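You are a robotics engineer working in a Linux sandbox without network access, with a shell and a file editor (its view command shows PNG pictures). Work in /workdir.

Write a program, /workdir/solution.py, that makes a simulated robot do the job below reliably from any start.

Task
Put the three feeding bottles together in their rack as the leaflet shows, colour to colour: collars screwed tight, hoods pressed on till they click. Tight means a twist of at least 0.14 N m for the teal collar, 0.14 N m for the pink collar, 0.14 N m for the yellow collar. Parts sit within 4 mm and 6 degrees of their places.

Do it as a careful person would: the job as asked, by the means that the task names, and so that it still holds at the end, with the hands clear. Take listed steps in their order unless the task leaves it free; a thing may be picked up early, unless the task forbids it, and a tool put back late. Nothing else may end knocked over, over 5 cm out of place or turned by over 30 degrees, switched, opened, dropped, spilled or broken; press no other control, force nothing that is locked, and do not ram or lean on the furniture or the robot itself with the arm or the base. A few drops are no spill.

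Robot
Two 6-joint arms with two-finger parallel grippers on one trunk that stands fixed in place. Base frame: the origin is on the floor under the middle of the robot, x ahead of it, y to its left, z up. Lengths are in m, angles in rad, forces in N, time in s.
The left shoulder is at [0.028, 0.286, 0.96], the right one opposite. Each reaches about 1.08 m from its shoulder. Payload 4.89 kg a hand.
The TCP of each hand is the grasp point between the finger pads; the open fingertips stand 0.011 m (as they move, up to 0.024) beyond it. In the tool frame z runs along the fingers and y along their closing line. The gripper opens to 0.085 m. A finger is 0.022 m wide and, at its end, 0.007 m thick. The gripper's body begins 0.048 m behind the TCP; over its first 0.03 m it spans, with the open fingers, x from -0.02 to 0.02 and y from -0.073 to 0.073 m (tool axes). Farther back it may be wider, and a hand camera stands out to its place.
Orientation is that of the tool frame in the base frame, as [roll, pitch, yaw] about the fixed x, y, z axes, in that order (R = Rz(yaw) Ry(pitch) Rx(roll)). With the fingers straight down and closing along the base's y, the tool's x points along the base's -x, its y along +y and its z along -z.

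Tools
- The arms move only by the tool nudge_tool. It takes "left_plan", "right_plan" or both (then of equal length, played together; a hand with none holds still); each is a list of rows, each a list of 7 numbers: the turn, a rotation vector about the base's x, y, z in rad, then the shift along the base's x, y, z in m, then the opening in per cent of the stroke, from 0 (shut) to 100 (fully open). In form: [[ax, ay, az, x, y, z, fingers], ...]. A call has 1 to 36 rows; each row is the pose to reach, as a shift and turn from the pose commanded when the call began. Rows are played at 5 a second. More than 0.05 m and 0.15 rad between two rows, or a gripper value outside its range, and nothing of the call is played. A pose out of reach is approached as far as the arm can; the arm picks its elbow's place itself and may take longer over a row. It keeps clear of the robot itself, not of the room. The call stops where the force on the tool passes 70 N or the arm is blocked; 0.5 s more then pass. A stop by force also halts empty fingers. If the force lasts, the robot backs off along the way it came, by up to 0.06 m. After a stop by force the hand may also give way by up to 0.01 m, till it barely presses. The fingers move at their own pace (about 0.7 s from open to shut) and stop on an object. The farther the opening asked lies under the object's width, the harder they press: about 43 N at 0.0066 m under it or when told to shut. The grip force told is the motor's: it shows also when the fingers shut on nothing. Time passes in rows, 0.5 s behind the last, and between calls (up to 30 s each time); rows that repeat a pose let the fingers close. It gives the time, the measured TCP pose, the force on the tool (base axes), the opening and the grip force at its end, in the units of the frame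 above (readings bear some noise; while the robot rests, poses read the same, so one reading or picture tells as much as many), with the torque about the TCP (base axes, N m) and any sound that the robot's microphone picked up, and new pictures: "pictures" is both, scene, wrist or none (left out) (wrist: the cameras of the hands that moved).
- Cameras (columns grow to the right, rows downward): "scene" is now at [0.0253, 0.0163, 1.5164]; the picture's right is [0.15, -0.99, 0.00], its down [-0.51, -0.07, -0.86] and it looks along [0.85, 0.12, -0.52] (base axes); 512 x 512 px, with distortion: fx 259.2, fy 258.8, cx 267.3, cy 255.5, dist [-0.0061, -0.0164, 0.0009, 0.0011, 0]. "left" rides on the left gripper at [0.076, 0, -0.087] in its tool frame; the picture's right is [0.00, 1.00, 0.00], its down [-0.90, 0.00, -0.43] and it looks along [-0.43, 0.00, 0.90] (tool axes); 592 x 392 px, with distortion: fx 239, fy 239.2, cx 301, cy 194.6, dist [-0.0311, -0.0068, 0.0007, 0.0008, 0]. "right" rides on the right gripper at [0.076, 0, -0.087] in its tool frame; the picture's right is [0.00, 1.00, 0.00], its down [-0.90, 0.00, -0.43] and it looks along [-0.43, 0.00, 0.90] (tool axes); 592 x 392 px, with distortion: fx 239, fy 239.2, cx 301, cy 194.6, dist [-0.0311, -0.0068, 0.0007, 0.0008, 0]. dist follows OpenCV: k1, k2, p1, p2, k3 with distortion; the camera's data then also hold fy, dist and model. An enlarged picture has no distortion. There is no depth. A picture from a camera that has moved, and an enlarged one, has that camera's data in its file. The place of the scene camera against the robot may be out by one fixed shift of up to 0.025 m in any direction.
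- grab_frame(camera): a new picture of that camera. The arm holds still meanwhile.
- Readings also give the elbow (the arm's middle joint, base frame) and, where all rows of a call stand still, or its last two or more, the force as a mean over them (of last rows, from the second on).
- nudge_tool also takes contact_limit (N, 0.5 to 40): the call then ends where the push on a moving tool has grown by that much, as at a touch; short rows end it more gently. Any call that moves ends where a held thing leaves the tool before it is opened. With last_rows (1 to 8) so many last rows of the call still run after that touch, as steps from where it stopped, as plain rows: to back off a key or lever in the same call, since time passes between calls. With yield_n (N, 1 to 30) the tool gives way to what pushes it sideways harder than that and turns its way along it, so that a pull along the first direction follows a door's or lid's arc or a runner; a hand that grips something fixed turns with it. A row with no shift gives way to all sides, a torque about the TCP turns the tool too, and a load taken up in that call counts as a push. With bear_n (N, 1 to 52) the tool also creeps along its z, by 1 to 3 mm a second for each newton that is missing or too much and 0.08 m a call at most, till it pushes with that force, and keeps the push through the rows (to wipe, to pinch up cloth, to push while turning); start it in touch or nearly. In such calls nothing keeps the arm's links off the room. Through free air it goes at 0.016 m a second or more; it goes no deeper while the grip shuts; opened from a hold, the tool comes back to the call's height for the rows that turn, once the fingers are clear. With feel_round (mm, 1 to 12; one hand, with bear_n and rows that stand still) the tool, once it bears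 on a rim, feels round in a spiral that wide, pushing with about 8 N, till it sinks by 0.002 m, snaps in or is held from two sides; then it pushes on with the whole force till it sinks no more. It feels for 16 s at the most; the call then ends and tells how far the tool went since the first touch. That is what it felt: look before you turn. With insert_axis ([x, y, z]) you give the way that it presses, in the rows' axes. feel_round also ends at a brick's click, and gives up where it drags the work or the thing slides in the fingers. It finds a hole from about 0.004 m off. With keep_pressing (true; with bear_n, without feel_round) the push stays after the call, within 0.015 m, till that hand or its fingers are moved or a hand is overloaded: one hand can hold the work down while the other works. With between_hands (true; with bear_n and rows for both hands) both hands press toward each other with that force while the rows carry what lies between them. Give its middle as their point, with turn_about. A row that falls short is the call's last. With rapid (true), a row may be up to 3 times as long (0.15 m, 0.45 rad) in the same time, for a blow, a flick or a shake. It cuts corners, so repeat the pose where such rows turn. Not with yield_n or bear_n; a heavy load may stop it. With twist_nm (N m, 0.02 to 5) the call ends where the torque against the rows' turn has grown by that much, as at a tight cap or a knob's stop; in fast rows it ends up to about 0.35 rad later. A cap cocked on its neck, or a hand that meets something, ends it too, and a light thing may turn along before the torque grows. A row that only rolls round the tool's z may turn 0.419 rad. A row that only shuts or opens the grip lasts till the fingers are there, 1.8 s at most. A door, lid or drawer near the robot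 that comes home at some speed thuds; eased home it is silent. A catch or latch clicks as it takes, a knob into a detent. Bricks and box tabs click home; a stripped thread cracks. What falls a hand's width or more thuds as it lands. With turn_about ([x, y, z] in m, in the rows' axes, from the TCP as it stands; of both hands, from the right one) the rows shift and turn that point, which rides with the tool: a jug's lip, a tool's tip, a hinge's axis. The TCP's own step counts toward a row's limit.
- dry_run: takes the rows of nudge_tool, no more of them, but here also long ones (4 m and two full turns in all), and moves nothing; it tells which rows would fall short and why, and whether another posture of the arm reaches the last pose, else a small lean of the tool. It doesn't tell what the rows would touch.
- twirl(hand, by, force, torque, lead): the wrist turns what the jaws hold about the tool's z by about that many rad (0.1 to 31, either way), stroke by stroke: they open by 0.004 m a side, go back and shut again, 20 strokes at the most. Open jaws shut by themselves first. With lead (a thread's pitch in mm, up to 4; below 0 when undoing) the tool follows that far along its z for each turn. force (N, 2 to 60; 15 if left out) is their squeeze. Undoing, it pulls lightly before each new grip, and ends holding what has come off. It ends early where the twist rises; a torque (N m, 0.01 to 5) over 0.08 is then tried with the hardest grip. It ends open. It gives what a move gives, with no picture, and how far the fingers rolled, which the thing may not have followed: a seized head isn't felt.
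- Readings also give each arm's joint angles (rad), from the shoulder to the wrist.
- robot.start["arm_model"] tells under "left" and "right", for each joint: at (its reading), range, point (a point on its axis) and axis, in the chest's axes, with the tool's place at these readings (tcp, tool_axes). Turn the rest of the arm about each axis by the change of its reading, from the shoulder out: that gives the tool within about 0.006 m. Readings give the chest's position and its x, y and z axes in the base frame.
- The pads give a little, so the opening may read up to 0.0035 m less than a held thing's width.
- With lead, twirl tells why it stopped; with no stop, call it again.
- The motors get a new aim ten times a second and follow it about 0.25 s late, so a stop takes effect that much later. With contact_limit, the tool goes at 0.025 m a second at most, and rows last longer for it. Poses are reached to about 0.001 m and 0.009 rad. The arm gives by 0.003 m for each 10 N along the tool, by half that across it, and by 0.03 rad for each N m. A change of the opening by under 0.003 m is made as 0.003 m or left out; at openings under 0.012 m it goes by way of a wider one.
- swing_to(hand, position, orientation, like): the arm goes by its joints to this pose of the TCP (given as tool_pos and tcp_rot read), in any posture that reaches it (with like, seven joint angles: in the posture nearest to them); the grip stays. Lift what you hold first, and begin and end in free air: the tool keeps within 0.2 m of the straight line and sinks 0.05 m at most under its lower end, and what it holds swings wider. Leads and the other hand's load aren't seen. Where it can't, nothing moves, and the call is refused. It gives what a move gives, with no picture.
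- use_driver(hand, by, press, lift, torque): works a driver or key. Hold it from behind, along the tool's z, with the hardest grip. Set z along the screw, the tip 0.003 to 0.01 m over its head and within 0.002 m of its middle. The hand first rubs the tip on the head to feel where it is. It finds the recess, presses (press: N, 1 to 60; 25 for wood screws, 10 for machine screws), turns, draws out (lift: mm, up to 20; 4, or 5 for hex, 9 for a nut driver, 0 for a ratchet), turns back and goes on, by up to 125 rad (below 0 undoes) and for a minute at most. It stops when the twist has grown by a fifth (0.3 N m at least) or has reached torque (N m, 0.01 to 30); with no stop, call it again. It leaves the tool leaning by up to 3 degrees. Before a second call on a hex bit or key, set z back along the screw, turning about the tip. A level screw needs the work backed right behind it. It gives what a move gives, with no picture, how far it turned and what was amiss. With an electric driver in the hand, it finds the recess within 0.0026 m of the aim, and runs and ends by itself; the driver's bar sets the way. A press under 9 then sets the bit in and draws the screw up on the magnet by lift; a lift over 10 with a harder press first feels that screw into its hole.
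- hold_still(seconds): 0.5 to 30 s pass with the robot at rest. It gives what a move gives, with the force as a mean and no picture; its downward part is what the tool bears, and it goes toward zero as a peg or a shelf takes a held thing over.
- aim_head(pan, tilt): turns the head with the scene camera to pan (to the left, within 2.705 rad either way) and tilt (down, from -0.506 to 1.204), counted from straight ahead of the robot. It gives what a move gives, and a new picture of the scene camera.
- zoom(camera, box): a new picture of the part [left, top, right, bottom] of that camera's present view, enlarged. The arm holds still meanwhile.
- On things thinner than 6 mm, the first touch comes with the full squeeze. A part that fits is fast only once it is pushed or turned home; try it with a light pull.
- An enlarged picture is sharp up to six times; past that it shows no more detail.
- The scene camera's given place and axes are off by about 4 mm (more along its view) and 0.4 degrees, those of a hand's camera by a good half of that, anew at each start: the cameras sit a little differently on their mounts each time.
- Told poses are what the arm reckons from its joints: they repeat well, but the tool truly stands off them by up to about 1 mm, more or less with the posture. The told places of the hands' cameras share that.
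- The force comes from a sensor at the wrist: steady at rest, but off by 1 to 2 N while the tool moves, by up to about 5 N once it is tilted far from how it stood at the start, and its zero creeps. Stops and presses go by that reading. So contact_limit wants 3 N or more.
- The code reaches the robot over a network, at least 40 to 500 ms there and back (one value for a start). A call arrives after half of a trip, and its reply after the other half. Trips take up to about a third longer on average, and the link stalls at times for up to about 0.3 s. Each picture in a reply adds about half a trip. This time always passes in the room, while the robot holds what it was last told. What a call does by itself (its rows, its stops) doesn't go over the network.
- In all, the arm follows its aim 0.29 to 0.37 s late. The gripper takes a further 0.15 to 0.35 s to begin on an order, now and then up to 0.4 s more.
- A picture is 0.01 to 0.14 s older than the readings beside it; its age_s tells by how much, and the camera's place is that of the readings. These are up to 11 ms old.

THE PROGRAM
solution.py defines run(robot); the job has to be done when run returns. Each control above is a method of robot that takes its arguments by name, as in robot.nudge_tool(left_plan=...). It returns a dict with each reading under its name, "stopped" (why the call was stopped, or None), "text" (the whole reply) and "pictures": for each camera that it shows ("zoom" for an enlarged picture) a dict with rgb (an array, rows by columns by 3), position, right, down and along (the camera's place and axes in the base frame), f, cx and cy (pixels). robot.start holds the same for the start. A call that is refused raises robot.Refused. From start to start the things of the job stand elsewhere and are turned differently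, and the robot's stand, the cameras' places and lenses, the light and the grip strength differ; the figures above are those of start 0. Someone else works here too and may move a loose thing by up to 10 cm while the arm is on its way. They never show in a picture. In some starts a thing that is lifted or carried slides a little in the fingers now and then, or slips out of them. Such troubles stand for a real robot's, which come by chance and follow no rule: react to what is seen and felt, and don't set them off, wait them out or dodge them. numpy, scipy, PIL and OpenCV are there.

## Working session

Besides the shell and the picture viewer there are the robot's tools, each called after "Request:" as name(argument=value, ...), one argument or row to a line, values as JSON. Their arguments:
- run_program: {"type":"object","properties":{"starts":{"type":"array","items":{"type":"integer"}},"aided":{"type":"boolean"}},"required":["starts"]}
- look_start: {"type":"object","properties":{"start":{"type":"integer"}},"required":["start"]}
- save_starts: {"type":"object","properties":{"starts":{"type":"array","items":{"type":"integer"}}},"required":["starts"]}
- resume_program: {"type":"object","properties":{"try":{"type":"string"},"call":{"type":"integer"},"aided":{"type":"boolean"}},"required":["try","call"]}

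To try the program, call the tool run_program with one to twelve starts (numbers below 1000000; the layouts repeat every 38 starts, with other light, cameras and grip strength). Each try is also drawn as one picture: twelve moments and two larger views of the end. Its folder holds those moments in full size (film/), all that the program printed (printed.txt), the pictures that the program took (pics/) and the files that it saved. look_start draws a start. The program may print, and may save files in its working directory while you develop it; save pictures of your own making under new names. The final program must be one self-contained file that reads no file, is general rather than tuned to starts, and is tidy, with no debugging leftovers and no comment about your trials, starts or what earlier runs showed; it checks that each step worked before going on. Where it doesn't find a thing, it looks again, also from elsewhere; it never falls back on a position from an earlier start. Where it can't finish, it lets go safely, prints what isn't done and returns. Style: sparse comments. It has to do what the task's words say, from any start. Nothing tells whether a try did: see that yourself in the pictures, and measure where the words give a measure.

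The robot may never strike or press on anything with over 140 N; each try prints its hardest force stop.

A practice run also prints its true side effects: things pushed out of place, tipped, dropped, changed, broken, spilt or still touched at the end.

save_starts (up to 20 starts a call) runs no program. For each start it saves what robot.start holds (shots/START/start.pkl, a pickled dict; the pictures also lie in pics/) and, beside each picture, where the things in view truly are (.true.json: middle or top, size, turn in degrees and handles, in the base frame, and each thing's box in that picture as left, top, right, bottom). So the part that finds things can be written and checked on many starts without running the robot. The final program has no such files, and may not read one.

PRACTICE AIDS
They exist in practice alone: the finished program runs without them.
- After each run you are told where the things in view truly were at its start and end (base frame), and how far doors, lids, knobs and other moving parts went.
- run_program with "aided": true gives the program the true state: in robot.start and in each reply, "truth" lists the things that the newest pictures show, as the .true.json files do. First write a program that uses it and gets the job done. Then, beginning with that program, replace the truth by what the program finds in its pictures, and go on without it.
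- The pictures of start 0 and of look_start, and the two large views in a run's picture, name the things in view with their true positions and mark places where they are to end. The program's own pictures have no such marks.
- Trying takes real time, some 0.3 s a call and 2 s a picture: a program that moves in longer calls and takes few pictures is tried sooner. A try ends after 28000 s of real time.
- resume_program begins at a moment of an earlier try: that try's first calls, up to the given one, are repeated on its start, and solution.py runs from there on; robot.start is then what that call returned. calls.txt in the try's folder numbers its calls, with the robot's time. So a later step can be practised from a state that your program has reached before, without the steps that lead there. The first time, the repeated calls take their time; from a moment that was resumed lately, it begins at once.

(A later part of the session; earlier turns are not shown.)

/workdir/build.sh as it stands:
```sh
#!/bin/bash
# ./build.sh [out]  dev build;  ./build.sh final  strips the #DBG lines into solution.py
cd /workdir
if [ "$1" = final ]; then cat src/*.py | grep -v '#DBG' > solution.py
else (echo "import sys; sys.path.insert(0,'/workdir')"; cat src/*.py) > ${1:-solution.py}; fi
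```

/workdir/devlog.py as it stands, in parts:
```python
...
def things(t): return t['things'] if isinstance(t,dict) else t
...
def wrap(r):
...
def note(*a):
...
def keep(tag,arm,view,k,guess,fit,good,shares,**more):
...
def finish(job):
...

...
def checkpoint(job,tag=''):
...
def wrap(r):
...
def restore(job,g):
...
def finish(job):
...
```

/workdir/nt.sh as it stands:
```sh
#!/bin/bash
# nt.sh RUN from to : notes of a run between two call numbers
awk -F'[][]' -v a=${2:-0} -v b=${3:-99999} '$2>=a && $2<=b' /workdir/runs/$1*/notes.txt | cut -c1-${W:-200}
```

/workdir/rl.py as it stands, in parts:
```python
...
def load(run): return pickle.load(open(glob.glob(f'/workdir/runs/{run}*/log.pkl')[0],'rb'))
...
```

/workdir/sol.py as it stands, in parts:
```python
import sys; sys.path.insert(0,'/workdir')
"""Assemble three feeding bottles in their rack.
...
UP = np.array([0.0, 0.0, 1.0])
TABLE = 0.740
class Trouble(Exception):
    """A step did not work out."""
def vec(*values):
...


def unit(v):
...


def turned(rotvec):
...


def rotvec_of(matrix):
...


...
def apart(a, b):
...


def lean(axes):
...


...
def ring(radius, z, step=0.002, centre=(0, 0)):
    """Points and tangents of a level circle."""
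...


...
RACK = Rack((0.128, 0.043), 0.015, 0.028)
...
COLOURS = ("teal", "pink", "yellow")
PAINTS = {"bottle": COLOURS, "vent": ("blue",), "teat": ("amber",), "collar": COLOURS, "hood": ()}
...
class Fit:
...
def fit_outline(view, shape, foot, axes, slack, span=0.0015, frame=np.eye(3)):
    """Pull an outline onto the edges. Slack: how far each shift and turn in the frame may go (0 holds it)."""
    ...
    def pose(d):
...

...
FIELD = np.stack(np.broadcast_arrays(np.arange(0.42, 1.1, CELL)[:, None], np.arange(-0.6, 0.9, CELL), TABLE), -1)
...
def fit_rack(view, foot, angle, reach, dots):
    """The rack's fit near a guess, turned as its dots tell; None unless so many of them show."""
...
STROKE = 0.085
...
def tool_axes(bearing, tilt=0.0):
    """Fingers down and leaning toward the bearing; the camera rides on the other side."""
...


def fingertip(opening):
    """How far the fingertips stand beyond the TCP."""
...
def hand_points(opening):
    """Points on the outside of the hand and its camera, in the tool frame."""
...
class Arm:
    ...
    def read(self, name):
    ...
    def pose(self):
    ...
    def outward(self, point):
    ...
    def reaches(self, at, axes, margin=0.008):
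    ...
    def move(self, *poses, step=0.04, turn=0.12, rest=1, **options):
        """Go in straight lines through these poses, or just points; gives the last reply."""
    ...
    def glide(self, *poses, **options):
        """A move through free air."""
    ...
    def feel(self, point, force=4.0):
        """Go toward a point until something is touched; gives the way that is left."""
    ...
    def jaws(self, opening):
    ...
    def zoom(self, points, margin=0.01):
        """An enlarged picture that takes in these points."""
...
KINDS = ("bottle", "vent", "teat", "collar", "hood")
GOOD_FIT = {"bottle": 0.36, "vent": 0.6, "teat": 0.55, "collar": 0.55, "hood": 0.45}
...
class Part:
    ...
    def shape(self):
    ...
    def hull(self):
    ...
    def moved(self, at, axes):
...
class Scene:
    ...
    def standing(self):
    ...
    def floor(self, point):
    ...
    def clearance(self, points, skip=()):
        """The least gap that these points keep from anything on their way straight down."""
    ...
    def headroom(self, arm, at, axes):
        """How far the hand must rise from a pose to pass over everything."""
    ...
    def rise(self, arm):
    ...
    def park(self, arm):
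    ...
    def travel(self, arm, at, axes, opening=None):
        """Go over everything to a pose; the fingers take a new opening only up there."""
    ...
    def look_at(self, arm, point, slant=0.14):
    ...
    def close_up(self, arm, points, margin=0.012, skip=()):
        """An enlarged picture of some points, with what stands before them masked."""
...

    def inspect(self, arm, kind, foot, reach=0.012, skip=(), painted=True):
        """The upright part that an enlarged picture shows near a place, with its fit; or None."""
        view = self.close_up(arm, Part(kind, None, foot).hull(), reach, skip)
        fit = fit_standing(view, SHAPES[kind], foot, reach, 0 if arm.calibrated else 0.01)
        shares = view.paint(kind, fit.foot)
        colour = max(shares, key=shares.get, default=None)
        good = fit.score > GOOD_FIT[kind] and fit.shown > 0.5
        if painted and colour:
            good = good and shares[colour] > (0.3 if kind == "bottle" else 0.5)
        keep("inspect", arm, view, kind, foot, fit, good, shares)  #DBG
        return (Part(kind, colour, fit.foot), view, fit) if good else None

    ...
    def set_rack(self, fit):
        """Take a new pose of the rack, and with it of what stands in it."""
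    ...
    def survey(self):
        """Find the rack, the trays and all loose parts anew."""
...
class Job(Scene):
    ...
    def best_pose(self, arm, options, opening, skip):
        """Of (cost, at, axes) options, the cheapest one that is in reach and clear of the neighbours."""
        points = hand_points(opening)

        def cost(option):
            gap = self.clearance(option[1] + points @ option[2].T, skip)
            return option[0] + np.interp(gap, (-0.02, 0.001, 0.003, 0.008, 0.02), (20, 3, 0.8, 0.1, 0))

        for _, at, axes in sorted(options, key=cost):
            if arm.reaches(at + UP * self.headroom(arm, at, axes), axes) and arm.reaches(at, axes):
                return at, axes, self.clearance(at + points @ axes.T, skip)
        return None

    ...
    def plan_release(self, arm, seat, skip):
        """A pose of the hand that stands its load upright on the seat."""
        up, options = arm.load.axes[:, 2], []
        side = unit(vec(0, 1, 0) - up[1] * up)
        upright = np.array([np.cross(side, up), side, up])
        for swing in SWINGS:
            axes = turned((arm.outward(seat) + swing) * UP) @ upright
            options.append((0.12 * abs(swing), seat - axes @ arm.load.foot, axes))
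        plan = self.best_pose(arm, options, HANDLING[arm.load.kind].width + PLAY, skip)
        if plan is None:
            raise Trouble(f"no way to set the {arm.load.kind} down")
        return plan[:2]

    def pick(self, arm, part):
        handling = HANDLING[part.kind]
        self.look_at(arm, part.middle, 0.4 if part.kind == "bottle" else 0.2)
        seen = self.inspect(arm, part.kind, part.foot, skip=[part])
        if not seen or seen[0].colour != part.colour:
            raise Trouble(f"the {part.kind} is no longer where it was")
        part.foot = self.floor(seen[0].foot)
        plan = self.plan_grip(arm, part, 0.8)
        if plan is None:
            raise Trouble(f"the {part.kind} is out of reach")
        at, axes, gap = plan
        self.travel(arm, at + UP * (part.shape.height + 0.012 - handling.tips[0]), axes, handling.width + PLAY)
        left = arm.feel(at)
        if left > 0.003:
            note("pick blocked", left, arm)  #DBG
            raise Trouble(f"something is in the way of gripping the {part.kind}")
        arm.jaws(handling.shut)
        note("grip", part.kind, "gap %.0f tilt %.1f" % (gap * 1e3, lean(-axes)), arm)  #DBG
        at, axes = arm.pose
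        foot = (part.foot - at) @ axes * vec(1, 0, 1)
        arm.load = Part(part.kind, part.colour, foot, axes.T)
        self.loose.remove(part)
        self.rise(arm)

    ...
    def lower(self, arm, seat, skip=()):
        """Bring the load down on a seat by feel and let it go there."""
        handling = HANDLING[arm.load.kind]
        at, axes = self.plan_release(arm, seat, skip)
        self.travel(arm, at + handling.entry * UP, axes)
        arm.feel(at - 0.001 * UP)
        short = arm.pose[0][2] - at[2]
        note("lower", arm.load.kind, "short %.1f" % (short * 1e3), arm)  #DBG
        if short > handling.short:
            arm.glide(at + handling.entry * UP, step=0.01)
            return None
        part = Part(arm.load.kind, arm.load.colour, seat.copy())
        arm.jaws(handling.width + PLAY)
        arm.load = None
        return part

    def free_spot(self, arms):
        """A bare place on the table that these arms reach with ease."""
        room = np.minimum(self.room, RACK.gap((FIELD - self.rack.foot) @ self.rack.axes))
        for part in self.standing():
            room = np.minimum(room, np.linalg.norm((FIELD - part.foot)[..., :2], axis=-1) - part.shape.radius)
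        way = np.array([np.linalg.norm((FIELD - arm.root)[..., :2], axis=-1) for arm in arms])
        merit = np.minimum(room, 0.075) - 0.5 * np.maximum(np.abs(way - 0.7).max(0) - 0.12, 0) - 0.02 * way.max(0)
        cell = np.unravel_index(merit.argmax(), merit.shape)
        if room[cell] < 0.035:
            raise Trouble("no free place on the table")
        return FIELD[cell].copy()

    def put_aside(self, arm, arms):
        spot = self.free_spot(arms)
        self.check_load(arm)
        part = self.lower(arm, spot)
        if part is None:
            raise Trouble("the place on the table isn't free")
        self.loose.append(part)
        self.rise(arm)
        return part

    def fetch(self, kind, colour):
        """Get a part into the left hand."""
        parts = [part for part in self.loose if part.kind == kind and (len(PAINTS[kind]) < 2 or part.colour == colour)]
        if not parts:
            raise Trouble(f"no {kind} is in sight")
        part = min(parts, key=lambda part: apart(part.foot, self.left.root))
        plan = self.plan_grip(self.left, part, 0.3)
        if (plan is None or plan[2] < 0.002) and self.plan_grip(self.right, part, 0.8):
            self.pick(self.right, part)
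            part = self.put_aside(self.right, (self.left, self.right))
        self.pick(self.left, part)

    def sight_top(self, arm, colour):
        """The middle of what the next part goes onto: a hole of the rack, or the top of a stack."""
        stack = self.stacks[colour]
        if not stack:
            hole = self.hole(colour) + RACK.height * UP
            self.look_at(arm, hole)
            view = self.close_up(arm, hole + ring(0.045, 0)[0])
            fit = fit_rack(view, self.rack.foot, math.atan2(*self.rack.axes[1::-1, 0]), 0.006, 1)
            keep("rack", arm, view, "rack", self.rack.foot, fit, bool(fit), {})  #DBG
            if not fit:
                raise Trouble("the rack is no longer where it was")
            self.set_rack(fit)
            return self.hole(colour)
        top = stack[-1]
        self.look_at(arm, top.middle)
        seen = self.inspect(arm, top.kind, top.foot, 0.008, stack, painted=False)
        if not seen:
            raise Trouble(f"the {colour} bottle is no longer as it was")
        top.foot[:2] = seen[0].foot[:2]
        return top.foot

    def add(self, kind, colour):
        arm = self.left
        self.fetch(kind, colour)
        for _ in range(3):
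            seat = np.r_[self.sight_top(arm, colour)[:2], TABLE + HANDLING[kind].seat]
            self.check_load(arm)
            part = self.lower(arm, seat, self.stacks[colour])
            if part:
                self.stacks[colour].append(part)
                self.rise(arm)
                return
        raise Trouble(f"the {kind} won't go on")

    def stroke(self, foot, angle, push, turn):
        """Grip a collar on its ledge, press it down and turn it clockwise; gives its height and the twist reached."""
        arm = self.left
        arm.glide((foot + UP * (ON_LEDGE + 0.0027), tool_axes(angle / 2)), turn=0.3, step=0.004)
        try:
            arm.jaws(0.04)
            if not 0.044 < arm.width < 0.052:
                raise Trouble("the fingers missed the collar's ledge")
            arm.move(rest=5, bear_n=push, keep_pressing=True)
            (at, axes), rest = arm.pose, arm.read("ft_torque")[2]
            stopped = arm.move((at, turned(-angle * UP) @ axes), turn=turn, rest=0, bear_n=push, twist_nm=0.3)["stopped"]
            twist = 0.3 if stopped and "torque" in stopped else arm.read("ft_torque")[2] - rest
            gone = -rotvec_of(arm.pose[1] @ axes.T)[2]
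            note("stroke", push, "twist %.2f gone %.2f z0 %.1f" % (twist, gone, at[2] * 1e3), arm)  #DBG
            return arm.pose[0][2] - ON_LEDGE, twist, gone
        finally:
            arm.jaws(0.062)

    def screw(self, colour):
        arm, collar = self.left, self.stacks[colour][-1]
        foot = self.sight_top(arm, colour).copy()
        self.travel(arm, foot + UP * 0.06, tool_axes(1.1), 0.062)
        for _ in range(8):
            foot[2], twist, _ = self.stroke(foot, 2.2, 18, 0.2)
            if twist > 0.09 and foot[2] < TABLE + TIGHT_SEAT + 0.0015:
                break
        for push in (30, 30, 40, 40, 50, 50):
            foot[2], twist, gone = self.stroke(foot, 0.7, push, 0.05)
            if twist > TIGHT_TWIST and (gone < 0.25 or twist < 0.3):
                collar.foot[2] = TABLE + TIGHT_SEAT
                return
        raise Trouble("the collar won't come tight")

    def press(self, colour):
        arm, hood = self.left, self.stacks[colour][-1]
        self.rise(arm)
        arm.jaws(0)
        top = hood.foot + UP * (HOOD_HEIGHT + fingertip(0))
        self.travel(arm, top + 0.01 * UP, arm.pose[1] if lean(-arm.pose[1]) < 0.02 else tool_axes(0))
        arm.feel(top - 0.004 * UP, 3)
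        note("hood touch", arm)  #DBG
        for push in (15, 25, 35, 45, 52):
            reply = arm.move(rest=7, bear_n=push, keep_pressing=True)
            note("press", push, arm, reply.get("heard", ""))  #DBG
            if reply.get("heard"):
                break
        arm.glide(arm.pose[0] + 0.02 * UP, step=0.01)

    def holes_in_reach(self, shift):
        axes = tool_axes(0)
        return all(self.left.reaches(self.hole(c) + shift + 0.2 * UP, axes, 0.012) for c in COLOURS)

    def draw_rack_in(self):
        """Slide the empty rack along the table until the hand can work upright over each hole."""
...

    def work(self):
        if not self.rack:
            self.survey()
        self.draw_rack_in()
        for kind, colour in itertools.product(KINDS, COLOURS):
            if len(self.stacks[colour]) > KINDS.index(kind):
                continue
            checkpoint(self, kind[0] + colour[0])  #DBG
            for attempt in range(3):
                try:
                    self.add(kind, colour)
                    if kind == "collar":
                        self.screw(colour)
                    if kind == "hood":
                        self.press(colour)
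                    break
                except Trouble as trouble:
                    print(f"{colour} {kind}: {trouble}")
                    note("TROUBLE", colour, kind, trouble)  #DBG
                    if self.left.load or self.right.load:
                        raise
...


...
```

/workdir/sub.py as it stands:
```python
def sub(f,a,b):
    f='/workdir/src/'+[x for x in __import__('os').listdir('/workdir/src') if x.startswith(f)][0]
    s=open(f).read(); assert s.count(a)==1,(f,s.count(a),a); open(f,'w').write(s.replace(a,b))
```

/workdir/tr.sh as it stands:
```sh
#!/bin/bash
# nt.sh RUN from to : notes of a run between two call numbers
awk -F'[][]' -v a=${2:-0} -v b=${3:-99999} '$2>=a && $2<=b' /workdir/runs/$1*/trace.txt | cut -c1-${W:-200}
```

```bash
cd /workdir && python3 - <<'EOF'
from sub import sub
sub('e_','''        reply = getattr(self.robot, control)(**arguments)
''','''        try:
            reply = getattr(self.robot, control)(**arguments)
        except self.robot.Refused as refusal:
            raise Trouble(f"{control} was refused: {refusal}") from None
''')
sub('e_','''            if reply["stopped"]:
                note(''','''            if reply["stopped"]:
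                self.slipped = self.slipped or (bool(self.load) and "left the tool" in reply["stopped"])
                note(''')
sub('e_','''        self.load = None

''','''        self.load, self.slipped = None, False

''')
sub('e_','''    def glide(self, *poses, **options):
        """A move through free air."""
        stopped = self.move(*poses, **options)["stopped"]
        if stopped:
            raise Trouble(f"the {self.side} arm was stopped: {stopped}")
''','''    def glide(self, pose, **options):
        """A move through free air, made good if it ends off its goal."""
        goal = pose if isinstance(pose, tuple) else (pose, self.pose[1])
        for _ in range(3):
            stopped = self.move(goal, **options)["stopped"]
            if stopped:
                raise Trouble(f"the {self.side} arm was stopped: {stopped}")
            miss = np.linalg.norm(self.pose[0] - goal[0])
            if miss < 0.0015:
                return
        if miss > 0.005:
            raise Trouble(f"the {self.side} arm fell short")
''')
sub('e_','''            before, left = left, float(np.linalg.norm(self.pose[0] - point))
''','''            if self.slipped:
                raise Trouble(f"the {self.load.kind} slipped")
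            before, left = left, float(np.linalg.norm(self.pose[0] - point))
''')
sub('e_','''        self.opening = min(opening, STROKE)
        self.move(rest=2)
''','''        self.opening = min(opening, STROKE)
        if self.move(rest=2)["stopped"]:
            self.move(rest=2)
''')
sub('f_','''    axes: np.ndarray = field(default_factory=lambda: np.eye(3))
''','''    axes: np.ndarray = field(default_factory=lambda: np.eye(3))
    fast: bool = False
''')
sub('f_','''misses < 4 and''','''misses < 5 and''')
EOF
cat > src/g_job.py <<'EOF'

# ---------------------------------------------------------------- the job

@dataclass
class Handling:
    width: float     # where the part is gripped
    shut: float      # the opening asked for
    tips: tuple      # heights of the fingertips over its foot, the best first
    seat: float      # height of its foot over the table, as it is laid in place
    entry: float     # the way down to there that is made by feel
    short: float     # so far above its seat it may be let go


HANDLING = {"bottle": Handling(0.054, 0.049, (0.053,), 0.006, 0.03, 0.014),
            "vent": Handling(0.021, 0.016, (0.0245,), 0.0805, 0.026, 0.006),
            "teat": Handling(0.0324, 0.0285, (0.004,), 0.1035, 0.018, 0.011),
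            "collar": Handling(0.055, 0.049, (0.002, 0.0055, 0.009), 0.095, 0.05, 0.003),
            "hood": Handling(0.054, 0.050, (0.012,), 0.107, 0.042, 0.005)}
SOFT = ("teat", "hood")
PLAY = 0.013
SWINGS = np.radians(np.arange(-105, 106, 15))
ON_LEDGE, TIGHT_SEAT = 0.0363, 0.090
TIGHT_TWIST, MOST_TWIST = 0.2, 0.3
HOOD_HEIGHT = 0.0445


class Job(Scene):
    def __init__(self, robot):
        super().__init__(robot)
        self.rack_shift = np.zeros(3)

    def best_pose(self, arm, options, opening, skip):
        """Of (cost, at, axes) options, the cheapest one that is in reach and clear of the neighbours."""
        points = hand_points(opening)

        def cost(option):
            gap = self.clearance(option[1] + points @ option[2].T, skip)
            return option[0] + np.interp(gap, (-0.02, 0.001, 0.003, 0.008, 0.02), (20, 3, 0.8, 0.1, 0))

        for _, at, axes in sorted(options, key=cost):
            if arm.reaches(at + UP * self.headroom(arm, at, axes), axes) and arm.reaches(at, axes):
                return at, axes, self.clearance(at + points @ axes.T, skip)
        return None

    def plan_grip(self, arm, part, most_tilt):
        handling, options = HANDLING[part.kind], []
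        for swing, tilt, (rank, tips) in itertools.product(SWINGS, np.arange(0, most_tilt + 0.01, 0.1),
                                                           enumerate(handling.tips)):
            if tilt and abs(swing) > 1.1:
                continue
            axes = tool_axes(arm.outward(part.foot) + swing, tilt)
            at = part.foot + UP * (tips + 0.011 * math.sin(tilt)) - axes[:, 2] * fingertip(handling.width)
            options.append((0.12 * abs(swing) + 1.5 * tilt + 0.3 * rank, at, axes))
        arm.load = Part(part.kind, part.colour, (part.foot - options[0][1]) @ options[0][2], options[0][2].T)
        plan = self.best_pose(arm, options, handling.width + PLAY, [part])
        arm.load = None
        return plan

    def plan_release(self, arm, seat, skip):
        """A pose of the hand that stands its load upright on the seat."""
        up, options = arm.load.axes[:, 2], []
        side = unit(vec(0, 1, 0) - up[1] * up)
        upright = np.array([np.cross(side, up), side, up])
        for swing in SWINGS:
            axes = turned((arm.outward(seat) + swing) * UP) @ upright
            options.append((0.12 * abs(swing), seat - axes @ arm.load.foot, axes))
        plan = self.best_pose(arm, options, HANDLING[arm.load.kind].width + PLAY, skip)
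        if plan is None:
            raise Trouble(f"no way to set the {arm.load.kind} down")
        return plan[:2]

    def confirm(self, arm, part, near=False):
        """Make sure that a loose part is still there; gives how far its place had to be corrected."""
        seen = self.inspect(arm, part.kind, part.foot, 0.005 if near else 0.012, [part], near)
        if not seen or not (near or seen[0].colour == part.colour):
            raise Trouble(f"the {part.kind} is no longer where it was")
        before, part.foot = part.foot, self.floor(seen[0].foot)
        return part.foot - before

    def pick(self, arm, part):
        handling = HANDLING[part.kind]
        self.look_at(arm, part.middle, 0.4 if part.kind == "bottle" else 0.2)
        self.confirm(arm, part)
        plan = self.plan_grip(arm, part, 0.8)
        if plan is None:
            raise Trouble(f"the {part.kind} is out of reach")
        at, axes, gap = plan
        self.travel(arm, at + UP * (part.shape.height + 0.012 - handling.tips[0]), axes, handling.width + PLAY)
        at = at + self.confirm(arm, part, near=True)
        if arm.feel(at) > 0.003:
            raise Trouble(f"something is in the way of gripping the {part.kind}")
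        self.confirm(arm, part, near=True)
        arm.jaws(handling.shut)
        note("grip", part.kind, "gap %.0f tilt %.1f" % (gap * 1e3, lean(-axes)), arm)  #DBG
        if part.kind not in SOFT and abs(arm.width - handling.width + 0.001) > 0.003:
            arm.jaws(handling.width + PLAY)
            raise Trouble(f"the fingers missed the {part.kind}")
        at, axes = arm.pose
        arm.load = Part(part.kind, part.colour, (part.foot - at) @ axes * vec(1, 0, 1), axes.T)
        self.loose.remove(part)
        arm.glide(at + 0.03 * UP, step=0.006, rest=0)
        self.rise(arm)

    def check_load(self, arm):
        """See how the load sits in the fingers; gives how far its foot is from where it was thought to be."""
        at, axes = arm.pose
        part = arm.load.moved(at, axes)
        view = arm.zoom(part.hull(), 0.015)
        share = min(1, arm.width / HANDLING[part.kind].width) if part.kind in SOFT else 1
        squash = axes @ np.diag([1, share, 1]) @ axes.T
        fit = fit_outline(view, part.shape, part.foot, squash @ part.axes, (0.003, 0.001, 0.003, 0, 0.06, 0), 0.003, axes)
        keep("held", arm, view, part.kind, part.foot, fit, True, {})  #DBG
        note("   moved", np.round((fit.foot - part.foot) @ axes * 1e3, 1))  #DBG
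        if fit.score < 0.3:
            return 0.0
        arm.load = Part(part.kind, part.colour, (fit.foot - at) @ axes, axes.T @ np.linalg.solve(squash, fit.axes))
        return float(np.linalg.norm(fit.foot - part.foot))

    def lower(self, arm, seat, skip=()):
        """Bring the load down on a seat by feel and let it go there; gives None if it sticks on the way."""
        handling = HANDLING[arm.load.kind]
        self.check_load(arm)
        at, axes = self.plan_release(arm, seat, skip)
        self.travel(arm, at + handling.entry * UP, axes)
        if self.check_load(arm) > 0.001:
            at, axes = self.plan_release(arm, seat, skip)
            arm.glide((at + handling.entry * UP, axes), step=0.01)
        arm.feel(at - 0.001 * UP)
        short = arm.pose[0][2] - at[2]
        note("lower", arm.load.kind, "short %.1f" % (short * 1e3), arm)  #DBG
        if short > handling.short:
            arm.glide(at + handling.entry * UP, step=0.01)
            return None
        part, arm.load = Part(arm.load.kind, arm.load.colour, seat.copy()), None
        arm.jaws(handling.width + PLAY)
        return part

    def free_spot(self, arms):
        """A bare place on the table that these arms reach with ease."""
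        room = np.minimum(self.room, RACK.gap((FIELD - self.rack.foot) @ self.rack.axes))
        for part in self.standing():
            room = np.minimum(room, np.linalg.norm((FIELD - part.foot)[..., :2], axis=-1) - part.shape.radius)
        way = np.array([np.linalg.norm((FIELD - arm.root)[..., :2], axis=-1) for arm in arms])
        merit = np.minimum(room, 0.075) - 0.5 * np.maximum(np.abs(way - 0.7).max(0) - 0.12, 0) - 0.02 * way.max(0)
        cell = np.unravel_index(merit.argmax(), merit.shape)
        if room[cell] < 0.035:
            raise Trouble("no free place on the table")
        return FIELD[cell].copy()

    def put_aside(self, arm, arms):
        part = self.lower(arm, self.free_spot(arms))
        if part is None:
            raise Trouble("the place on the table isn't free")
        self.loose.append(part)
        self.rise(arm)
        return part

    def fetch(self, kind, colour):
        """Get a part into the left hand."""
        parts = [part for part in self.loose if part.kind == kind and (len(PAINTS[kind]) < 2 or part.colour == colour)]
        if not parts:
            raise Trouble(f"no {kind} is in sight")
        part = min(parts, key=lambda part: apart(part.foot, self.left.root))
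        plan = self.plan_grip(self.left, part, 0.3)
        if (plan is None or plan[2] < 0.002) and self.plan_grip(self.right, part, 0.8):
            self.pick(self.right, part)
            part = self.put_aside(self.right, (self.left, self.right))
        self.pick(self.left, part)

    def sight_top(self, arm, colour):
        """The middle of what the next part goes onto: a hole of the rack, or the top of a stack."""
        stack = self.stacks[colour]
        if not stack:
            hole = self.hole(colour) + RACK.height * UP
            self.look_at(arm, hole)
            view = self.close_up(arm, hole + ring(0.045, 0)[0])
            fit = fit_rack(view, self.rack.foot, math.atan2(*self.rack.axes[1::-1, 0]), 0.006, 1)
            keep("rack", arm, view, "rack", self.rack.foot, fit, bool(fit), {})  #DBG
            if not fit:
                raise Trouble("the rack is no longer where it was")
            self.set_rack(fit)
            return self.hole(colour)
        top = stack[-1]
        self.look_at(arm, top.middle)
        seen = self.inspect(arm, top.kind, top.foot, 0.008, stack, near=True)
        if not seen:
            raise Trouble(f"the {colour} bottle is no longer as it was")
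        top.foot[:2] = seen[0].foot[:2]
        return top.foot

    def add(self, kind, colour):
        arm, stack = self.left, self.stacks[colour]
        self.fetch(kind, colour)
        for _ in range(3):
            seat = np.r_[self.sight_top(arm, colour)[:2], TABLE + HANDLING[kind].seat]
            part = self.lower(arm, seat, stack)
            if part:
                break
        else:
            raise Trouble(f"the {kind} won't go on")
        stack.append(part)
        self.rise(arm)
        seen = self.inspect(arm, kind, seat, 0.005, stack, near=True)
        note("   seated", seen and np.round((seen[0].foot - seat) * 1e3, 1))  #DBG

    def stroke(self, foot, angle, push, turn):
        """Grip a collar on its ledge, press it down and turn it clockwise; gives its height, the twist and the turn."""
        arm = self.left
        arm.glide((foot + UP * (ON_LEDGE + 0.0025), tool_axes(angle / 2)), turn=0.3, step=0.004)
        try:
            arm.jaws(0.04)
            if not 0.044 < arm.width < 0.052:
                raise Trouble("the fingers missed the collar's ledge")
            (at, axes), rest = arm.pose, arm.read("ft_torque")[2]
            stopped = arm.move(*[at] * 5, (at, turned(-angle * UP) @ axes), turn=turn, rest=0,
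                               bear_n=push, twist_nm=MOST_TWIST)["stopped"]
            twist = MOST_TWIST if stopped and "torque" in stopped else arm.read("ft_torque")[2] - rest
            gone = -rotvec_of(arm.pose[1] @ axes.T)[2]
            note("stroke", push, "twist %.2f gone %.2f z0 %.1f" % (twist, gone, at[2] * 1e3), arm)  #DBG
            return arm.pose[0][2] - ON_LEDGE, twist, gone
        finally:
            arm.jaws(0.062)

    def screw(self, colour):
        arm, collar = self.left, self.stacks[colour][-1]
        foot = self.sight_top(arm, colour).copy()
        self.travel(arm, foot + UP * 0.06, tool_axes(1.1), 0.062)
        for _ in range(8):
            foot[2], twist, _ = self.stroke(foot, 2.2, 15, 0.2)
            collar.foot[2] = np.clip(foot[2], TABLE + TIGHT_SEAT, collar.foot[2])
            if twist > 0.08 and foot[2] < TABLE + TIGHT_SEAT + 0.002:
                break
        for push in (30, 30, 40, 40, 50, 50):
            foot[2], twist, gone = self.stroke(foot, 0.7, push, 0.05)
            if twist > TIGHT_TWIST and (gone < 0.25 or twist < MOST_TWIST) and foot[2] < TABLE + TIGHT_SEAT + 0.0025:
                collar.foot[2], collar.fast = TABLE + TIGHT_SEAT, True
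                return
        raise Trouble("the collar won't come tight")

    def press(self, colour):
        arm, hood = self.left, self.stacks[colour][-1]
        top = hood.foot + UP * (HOOD_HEIGHT + fingertip(0))
        self.travel(arm, top + 0.012 * UP, tool_axes(arm.outward(top)), 0)
        if not 0.002 < arm.feel(top - 0.006 * UP, 3) < 0.012:
            raise Trouble("the hood isn't felt where it belongs")
        note("hood touch", arm)  #DBG
        for push in (15, 25, 35, 45, 52):
            reply = arm.move(rest=8, bear_n=push, keep_pressing=True)
            note("press", push, arm, reply.get("heard", ""))  #DBG
            if any(sound in str(reply.get("heard")) for sound in ("snap", "click")):
                hood.fast = True
                break
        arm.glide(top + 0.03 * UP, step=0.01)
        if not hood.fast:
            raise Trouble("the hood didn't click")

EOF
python3 - <<'EOF'
old=open('/workdir/runs/021_start5/solution.py').read()
a=old.index('    def holes_in_reach'); b=old.index('    def work(self)')
open('/workdir/src/g_job.py','a').write(old[a:b]+'''    def recover(self):
        """Empty the hands and look at everything again."""
        for arm in (self.left, self.right):
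            if arm.slipped:
                arm.load, arm.slipped = None, False
            if arm.load:
                self.put_aside(arm, [arm])
        self.survey()

    def persist(self, step, *arguments):
        """Try a step, and after trouble try it again from a fresh look; tells whether it worked."""
        for attempt in range(5):
            try:
                if attempt:
                    self.recover()
                step(*arguments)
                return True
            except Trouble as trouble:
                print(f"{' '.join(arguments) or step.__name__}: {trouble}")
                note("TROUBLE", *arguments, trouble)  #DBG
        return False

    def fit_on(self, colour, kind):
        stack = self.stacks[colour]
        if len(stack) == KINDS.index(kind):
            self.add(kind, colour)
        if kind == "collar":
            self.screw(colour)
        if kind == "hood":
            self.press(colour)

    def prepare(self):
        if not self.rack:
            self.survey()
        self.draw_rack_in()

    def work(self):
        if not self.persist(self.prepare):
            return
        for kind, colour in itertools.product(KINDS, COLOURS):
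            if len(self.stacks[colour]) > KINDS.index(kind): continue  #DBG
            checkpoint(self, kind[0] + colour[0])  #DBG
            if not self.persist(self.fit_on, colour, kind):
                return
        self.persist(self.push_rack_back)
        self.park(self.left)
        print("DONE")


def run(robot):
    import devlog; robot = devlog.wrap(robot)  #DBG
    job = Job(robot)
    devlog.restore(job, globals())  #DBG
    try:
        job.work()
    except Trouble as trouble:
        print("Not finished:", trouble)
    except devlog.Enough: pass  #DBG
    finally: devlog.finish(job)  #DBG
''')
import sys; sys.path.insert(0,'/workdir')
from sub import sub
sub('f_','skip=(), painted=True):','skip=(), near=False):')
sub('f_','''        good = fit.score > GOOD_FIT[kind] and fit.shown > 0.5
        if painted and colour:''','''        good = fit.score > GOOD_FIT[kind] * (0.8 if near else 1) and fit.shown > (0.35 if near else 0.5)
        if colour and not near:''')
EOF
./build.sh; ./build.sh sol.py; python3 -c "import sol"; echo '{"cap":750}' > resume.json
cat > sm.sh <<'EOF'
#!/bin/bash
# summary of runs: troubles, odd stops, tilts
for d in /workdir/runs/$1*; do echo "== $(basename $d)"; grep "TROUBLE\|HEARD\|stop stopped\|drag\|push \|survey {'" $d/notes.txt | grep -v "torque grew" | sed 's/; the commanded pose is now the measured one//; s/stopped in row [0-9]* //' | cut -c1-${W:-150} | head -${N:-10}; done
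EOF
chmod +x sm.sh
```

```text
(no output)
```

Request:
run_program(
  starts=[3,4,6,2],
  aided=true,
)

```text
start 3: the program ran to its end; ended at 591 s after 367 calls; force stops 0; side effects: none; picture: runs/022_start3/film.png
truly, at the start (base frame, m): bottle rack middle [0.79, 0.292, 0.754], turned -17.0 degrees; teal feeding bottle middle [0.855, 0.555, 0.791], turned -90.0 degrees; air vent middle [0.726, 0.657, 0.76], turned 30.0 degrees; bottle teat middle [0.72, 0.139, 0.76], turned 168.0 degrees; pink feeding bottle middle [0.855, 0.47, 0.791], turned -90.0 degrees; air vent middle [0.778, 0.547, 0.76], turned -135.0 degrees; bottle teat middle [0.71, -0.055, 0.764], turned -90.0 degrees; yellow feeding bottle middle [0.882, 0.635, 0.791], turned -52.0 degrees; air vent middle [0.735, 0.47, 0.76], turned -90.0 degrees; bottle teat middle [0.71, -0.14, 0.764], turned -90.0 degrees; teal collar middle [0.79, -0.14, 0.755], turned -90.0 degrees; bottle hood middle [0.87, 0.03, 0.767], turned -90.0 degrees; pink collar middle [0.79, 0.03, 0.755], turned -90.0 degrees; bottle hood middle [0.87, -0.055, 0.767], turned -90.0 degrees; yellow collar middle [0.79, -0.055, 0.755], turned -90.0 degrees; bottle hood middle [0.873, -0.159, 0.767], turned -22.0 degrees
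truly, at the end (base frame, m): bottle rack middle [0.79, 0.292, 0.754], turned -17.0 degrees; teal feeding bottle middle [0.709, 0.316, 0.793], turned -140.0 degrees; bottle teat middle [0.71, 0.317, 0.863], turned -179.0 degrees; pink feeding bottle middle [0.789, 0.292, 0.793], turned -104.0 degrees; air vent middle [0.869, 0.268, 0.837], turned -156.0 degrees; bottle teat middle [0.787, 0.293, 0.863], turned -79.0 degrees; yellow feeding bottle middle [0.87, 0.268, 0.793], turned -77.0 degrees; bottle teat middle [0.868, 0.268, 0.863], turned -60.0 degrees; teal collar middle [0.709, 0.316, 0.844], turned 61.0 degrees; bottle hood middle [0.87, 0.03, 0.767], turned -90.0 degrees; pink collar middle [0.79, 0.03, 0.755], turned -90.0 degrees; bottle hood middle [0.87, -0.055, 0.767], turned -90.0 degrees; yellow collar middle [0.79, -0.055, 0.755], turned -90.0 degrees; bottle hood middle [0.873, -0.159, 0.767], turned -22.0 degrees; bottle tray middle [0.79, 0.555, 0.745], turned -90.0 degrees; bottle leaflet middle [1.104, 0.292, 0.873], turned -79.0 degrees
teal collar: the fingers missed the collar's ledge
teal collar: the fingers missed the collar's ledge
teal collar: the fingers missed the collar's ledge
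teal collar: the fingers missed the collar's ledge
teal collar: the fingers missed the collar's ledge
END calls 367 clock 591.1

start 4: the program ran to its end; ended at 735 s after 385 calls; force stops 0; side effects: none; picture: runs/022_start4/film.png
truly, at the start (base frame, m): bottle rack middle [0.864, 0.239, 0.754], turned -94.0 degrees; teal feeding bottle middle [0.905, 0.555, 0.791], turned -90.0 degrees; air vent middle [0.824, 0.595, 0.76], turned 17.0 degrees; bottle teat middle [0.762, 0.136, 0.76], turned -24.0 degrees; pink feeding bottle middle [0.905, 0.47, 0.791], turned -90.0 degrees; air vent middle [0.743, 0.533, 0.76], turned -92.0 degrees; bottle teat middle [0.765, -0.001, 0.764], turned -97.0 degrees; yellow feeding bottle middle [0.905, 0.64, 0.791], turned -90.0 degrees; air vent middle [0.785, 0.47, 0.76], turned -90.0 degrees; bottle teat middle [0.759, -0.135, 0.764], turned -90.0 degrees; teal collar middle [0.839, -0.136, 0.755], turned -90.0 degrees; bottle hood middle [0.92, 0.034, 0.767], turned -90.0 degrees; pink collar middle [0.84, 0.034, 0.755], turned -90.0 degrees; bottle hood middle [0.932, -0.05, 0.767], turned -4.0 degrees; yellow collar middle [0.84, -0.051, 0.755], turned -90.0 degrees; bottle hood middle [0.926, -0.15, 0.767], turned 103.0 degrees
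truly, at the end (base frame, m): bottle rack middle [0.864, 0.24, 0.754], turned -94.0 degrees; teal feeding bottle middle [0.871, 0.324, 0.793], turned -137.0 degrees; air vent middle [0.858, 0.156, 0.837], turned -9.0 degrees; bottle teat middle [0.87, 0.325, 0.863], turned 17.0 degrees; pink feeding bottle middle [0.864, 0.24, 0.793], turned -137.0 degrees; bottle teat middle [0.864, 0.241, 0.863], turned -79.0 degrees; yellow feeding bottle middle [0.858, 0.156, 0.793], turned -154.0 degrees; air vent middle [0.864, 0.241, 0.837], turned -111.0 degrees; bottle teat middle [0.858, 0.157, 0.863], turned -70.0 degrees; teal collar middle [0.871, 0.324, 0.845], turned -173.0 degrees; bottle hood middle [0.92, 0.034, 0.767], turned -90.0 degrees; pink collar middle [0.84, 0.034, 0.755], turned -90.0 degrees; bottle hood middle [0.932, -0.05, 0.767], turned -4.0 degrees; yellow collar middle [0.84, -0.051, 0.755], turned -90.0 degrees; bottle hood middle [0.926, -0.15, 0.767], turned 103.0 degrees; bottle leaflet middle [1.107, 0.349, 0.873], turned -96.0 degrees
teal vent: the vent is no longer where it was
teal collar: the fingers missed the collar's ledge
teal collar: the fingers missed the collar's ledge
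teal collar: the fingers missed the collar's ledge
teal collar: the fingers missed the collar's ledge
teal collar: the fingers missed the collar's ledge
END calls 385 clock 735.1

start 6: the program ran to its end; ended at 689 s after 402 calls; force stops 0; side effects: none; picture: runs/022_start6/film.png
truly, at the start (base frame, m): bottle rack middle [0.823, 0.218, 0.754], turned -158.0 degrees; teal feeding bottle middle [0.908, 0.548, 0.791], turned -92.0 degrees; air vent middle [0.757, 0.597, 0.76], turned 3.0 degrees; bottle teat middle [0.772, 0.035, 0.764], turned 54.0 degrees; pink feeding bottle middle [0.871, 0.476, 0.791], turned 109.0 degrees; air vent middle [0.824, 0.577, 0.76], turned -6.0 degrees; bottle teat middle [0.782, -0.058, 0.764], turned -90.0 degrees; yellow feeding bottle middle [0.91, 0.633, 0.791], turned -92.0 degrees; air vent middle [0.785, 0.467, 0.76], turned -92.0 degrees; bottle teat middle [0.782, -0.143, 0.764], turned -90.0 degrees; teal collar middle [0.862, -0.143, 0.755], turned -90.0 degrees; bottle hood middle [0.942, 0.027, 0.767], turned -90.0 degrees; pink collar middle [0.862, 0.027, 0.755], turned -90.0 degrees; bottle hood middle [0.942, -0.058, 0.767], turned -90.0 degrees; yellow collar middle [0.862, -0.058, 0.755], turned -90.0 degrees; bottle hood middle [0.942, -0.143, 0.767], turned -90.0 degrees
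truly, at the end (base frame, m): bottle rack middle [0.822, 0.218, 0.754], turned -159.0 degrees; teal feeding bottle middle [0.902, 0.248, 0.793], turned -144.0 degrees; air vent middle [0.901, 0.248, 0.837], turned -35.0 degrees; bottle teat middle [0.902, 0.248, 0.863], turned 35.0 degrees; pink feeding bottle middle [0.821, 0.217, 0.793], turned 90.0 degrees; air vent middle [0.742, 0.186, 0.837], turned -36.0 degrees; bottle teat middle [0.819, 0.217, 0.863], turned -77.0 degrees; yellow feeding bottle middle [0.742, 0.186, 0.793], turned -125.0 degrees; air vent middle [0.82, 0.217, 0.837], turned -112.0 degrees; bottle teat middle [0.742, 0.185, 0.863], turned -85.0 degrees; teal collar middle [0.902, 0.248, 0.845], turned 144.0 degrees; bottle hood middle [0.942, 0.027, 0.767], turned -90.0 degrees; pink collar middle [0.862, 0.027, 0.755], turned -90.0 degrees; bottle hood middle [0.942, -0.058, 0.767], turned -90.0 degrees; yellow collar middle [0.862, -0.058, 0.755], turned -90.0 degrees; bottle hood middle [0.942, -0.143, 0.767], turned -90.0 degrees
pink teat: the teat is no longer where it was
teal collar: the fingers missed the collar's ledge
teal collar: the fingers missed the collar's ledge
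teal collar: the fingers missed the collar's ledge
teal collar: the fingers missed the collar's ledge
teal collar: the fingers missed the collar's ledge
END calls 402 clock 688.5

start 2: the program ran to its end; ended at 710 s after 427 calls; force stops 0; side effects: none; picture: runs/022_start2/film.png
truly, at the start (base frame, m): bottle rack middle [0.874, 0.065, 0.754], turned 165.0 degrees; teal feeding bottle middle [0.898, 0.412, 0.791], turned 12.0 degrees; air vent middle [0.808, 0.507, 0.76], turned -125.0 degrees; bottle teat middle [0.81, -0.12, 0.764], turned -90.0 degrees; pink feeding bottle middle [0.93, 0.32, 0.791], turned -165.0 degrees; air vent middle [0.821, 0.413, 0.76], turned -117.0 degrees; bottle teat middle [0.81, -0.205, 0.764], turned -90.0 degrees; yellow feeding bottle middle [0.948, 0.502, 0.791], turned -35.0 degrees; air vent middle [0.835, 0.32, 0.76], turned -90.0 degrees; bottle teat middle [0.81, -0.29, 0.764], turned -90.0 degrees; teal collar middle [0.89, -0.29, 0.755], turned -90.0 degrees; bottle hood middle [0.97, -0.12, 0.767], turned -90.0 degrees; pink collar middle [0.89, -0.12, 0.755], turned -90.0 degrees; bottle hood middle [0.97, -0.205, 0.767], turned -90.0 degrees; yellow collar middle [0.89, -0.205, 0.755], turned -90.0 degrees; bottle hood middle [0.97, -0.29, 0.767], turned -90.0 degrees
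truly, at the end (base frame, m): bottle rack middle [0.784, 0.087, 0.754], turned 166.0 degrees; teal feeding bottle middle [0.867, 0.065, 0.793], turned -8.0 degrees; bottle teat middle [0.867, 0.064, 0.863], turned -81.0 degrees; pink feeding bottle middle [0.783, 0.087, 0.793], turned 177.0 degrees; air vent middle [0.783, 0.087, 0.837], turned -142.0 degrees; bottle teat middle [0.782, 0.087, 0.863], turned -67.0 degrees; yellow feeding bottle middle [0.701, 0.108, 0.793], turned -67.0 degrees; air vent middle [0.701, 0.109, 0.837], turned -108.0 degrees; bottle teat middle [0.7, 0.109, 0.863], turned -63.0 degrees; teal collar middle [0.867, 0.065, 0.844], turned 16.0 degrees; bottle hood middle [0.97, -0.12, 0.767], turned -90.0 degrees; pink collar middle [0.89, -0.12, 0.755], turned -90.0 degrees; bottle hood middle [0.97, -0.205, 0.767], turned -90.0 degrees; yellow collar middle [0.89, -0.205, 0.755], turned -90.0 degrees; bottle hood middle [0.97, -0.29, 0.767], turned -90.0 degrees; collar tray middle [0.89, -0.205, 0.745], turned -90.0 degrees
teal collar: the fingers missed the collar's ledge
teal collar: the fingers missed the collar's ledge
teal collar: the fingers missed the collar's ledge
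teal collar: the fingers missed the collar's ledge
teal collar: the fingers missed the collar's ledge
END calls 427 clock 709.7
```

```bash
cd /workdir && n=$(grep -m1 "TROUBLE teal collar" runs/022_start4/notes.txt | tr -d '[' | cut -d']' -f1); ./tr.sh 022_start4 $((n-11)) $((n+1)) | cut -c1-160; n=$(grep -m1 "TROUBLE teal collar" runs/022_start3/notes.txt | tr -d '[' | cut -d']' -f1); ./tr.sh 022_start3 $((n-10)) $((n+1)) | cut -c1-160; grep -B4 -m1 "TROUBLE" runs/022_start4/notes.txt runs/022_start6/notes.txt -h | cut -c1-150; grep checkp runs/022_start[34]/notes.txt
```

```text
[278] nudge l 4 d= 49.2 -4.7 67.2 r=-0.01 o=85.0 | p= 912.3 323.5 987.6 y=3.02 F= 0.1 0.6 -0.4 T=0.00 w=84.8 g=0  
[280] nudge l 12 d= -43.3 1.6 -68.2 r=1.22 o=62.0 | p= 869.0 324.4 919.2 y=-2.04 F= -0.2 0.4 -0.9 T=0.00 w=62.1 g=0  
[281] nudge l 2 d= 0.0 0.7 -24.2 r=0.00 o=62.0 | p= 868.6 325.3 895.8 y=-2.04 F= -0.4 0.0 0.0 T=0.00 w=62.1 g=0  
[282] nudge l 7 d= 0.4 -0.2 -22.0 r=0.00 o=62.0 | p= 869.4 325.7 872.8 y=-2.04 F= -0.3 0.8 -0.3 T=-0.01 w=62.1 g=0  
[283] nudge l 2 d= 0.0 0.0 0.0 r=0.00 o=40.0 | p= 869.4 325.7 873.1 y=-2.04 F= -0.3 0.9 -0.3 T=-0.01 w=48.3 g=47  
[284] nudge l 16 d= 0.0 0.0 0.0 r=-2.20 o=40.0 bear=15 twis=0.3 | p= 869.9 324.9 871.8 y=2.05 F= -0.7 0.2 15.5 T=0.02 w=48.3 g=47  
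[285] nudge l 2 d= 0.0 0.0 0.0 r=0.00 o=62.0 | p= 869.6 325.0 871.1 y=2.05 F= 0.5 0.7 -0.5 T=-0.01 w=62.1 g=0  
[286] nudge l 9 d= -0.6 0.1 3.2 r=2.19 o=62.0 | p= 869.2 325.3 866.8 y=-2.04 F= 0.4 0.0 -0.5 T=-0.01 w=62.1 g=0  
[287] nudge l 3 d= -0.2 -0.2 7.5 r=0.00 o=62.0 | p= 869.0 325.0 873.8 y=-2.04 F= -0.3 0.8 -0.5 T=-0.02 w=62.1 g=0  
[288] nudge l 2 d= 0.0 0.0 0.0 r=0.00 o=40.0 | p= 869.2 325.0 877.0 y=-2.04 F= 0.2 0.3 4.2 T=-0.01 w=40.0 g=1  
[289] nudge l 2 d= 0.0 0.0 0.0 r=0.00 o=62.0 | p= 869.2 324.9 877.2 y=-2.04 F= -0.2 1.0 -0.6 T=-0.01 w=62.1 g=0  
[290] nudge l 3 d= 0.0 0.0 42.3 r=0.00 o=62.0 | p= 868.3 325.4 916.0 y=-2.04 F= 0.5 -0.1 -0.9 T=-0.02 w=62.1 g=0  
[256] nudge l 12 d= -41.7 6.4 -67.1 r=1.26 o=62.0 | p= 707.4 315.8 919.9 y=-2.05 F= 0.7 0.1 -0.3 T=0.01 w=62.4 g=0  
[257] nudge l 2 d= 0.1 0.3 -24.9 r=0.00 o=62.0 | p= 707.8 316.0 894.6 y=-2.04 F= 0.4 0.2 -0.2 T=0.00 w=62.4 g=0  
[258] nudge l 7 d= -0.3 0.1 -20.8 r=-0.00 o=62.0 | p= 707.6 316.8 873.6 y=-2.05 F= 0.3 0.1 0.3 T=0.01 w=62.4 g=0  
[259] nudge l 2 d= 0.0 0.0 0.0 r=0.00 o=40.0 | p= 707.7 316.8 873.8 y=-2.05 F= 0.2 0.2 0.4 T=0.01 w=48.0 g=38  
[260] nudge l 16 d= 0.0 0.0 0.0 r=-2.20 o=40.0 bear=15 twis=0.3 | p= 708.0 316.1 872.7 y=2.04 F= -1.0 -0.6 14.6 T=0.05 w=48.0 g=38  
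[261] nudge l 2 d= 0.0 0.0 0.0 r=0.00 o=62.0 | p= 708.0 316.0 871.7 y=2.04 F= 0.0 0.1 0.1 T=0.02 w=62.1 g=0  
[262] nudge l 9 d= -0.5 0.1 3.5 r=2.20 o=62.0 | p= 707.2 316.3 869.1 y=-2.04 F= -0.2 0.3 -0.2 T=0.01 w=62.1 g=0  
[263] nudge l 3 d= 0.3 -0.2 6.1 r=-0.00 o=62.0 | p= 707.2 316.5 875.0 y=-2.04 F= 0.1 0.2 -0.5 T=0.00 w=62.1 g=0  
[264] nudge l 2 d= 0.0 0.0 0.0 r=0.00 o=40.0 | p= 707.3 316.4 877.8 y=-2.04 F= -0.7 0.7 5.0 T=-0.02 w=40.3 g=1  
[265] nudge l 2 d= 0.0 0.0 0.0 r=0.00 o=62.0 | p= 707.3 316.5 878.0 y=-2.04 F= 0.4 0.2 -0.7 T=0.00 w=62.1 g=0  
[266] nudge l 3 d= 0.0 0.0 41.6 r=0.00 o=62.0 | p= 706.7 316.7 916.8 y=-2.04 F= 0.1 0.2 -0.4 T=0.00 w=62.1 g=0  
[108] inspect L bottle ok [858.1 154.3 745.5] s0.72 v1.00 lean0 y0.26 err 0.1 -0.7 0.0 t0
[108]    seated [ 0.   0.5 -0.5]
[110] inspect L vent ok [742.8 532.3 744.1] s0.95 v1.00 lean0 b1.00 err -0.2 -0.7 0.6 t0
[113] inspect L vent NO [741.5 527.9 744. ] s0.26 v0.94 lean0  FALSE
[113] TROUBLE teal vent the vent is no longer where it was
--
[190] inspect L teat ok [901.5 249.  842.8] s0.90 v1.00 lean0 a1.00 err 1.5 1.0 -0.2 t0
[190]    seated [ 1.   0.2 -0.7]
[192] inspect L teat ok [782.6 -57.7 743.9] s0.95 v1.00 lean0 a1.00 err 0.6 0.3 -0.1 t0
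[195] inspect L teat NO [787.1 -53.7 744. ] s0.34 v1.00 lean0  FALSE
[195] TROUBLE pink teat the teat is no longer where it was
runs/022_start3/notes.txt:[367] checkpoints 52:bt 72:bp 93:by 113:vt 133:vp 153:vy 173:tt 193:tp 213:ty 233:ct
runs/022_start4/notes.txt:[385] checkpoints 47:bt 67:bp 88:by 108:vt 156:vp 176:vy 196:tt 216:tp 236:ty 256:ct
```

```bash
cd /workdir && python3 - <<'EOF'
from sub import sub
sub('g_','ON_LEDGE + 0.0025','ON_LEDGE + 0.0007')
EOF
./build.sh
```

```text
(no output)
```

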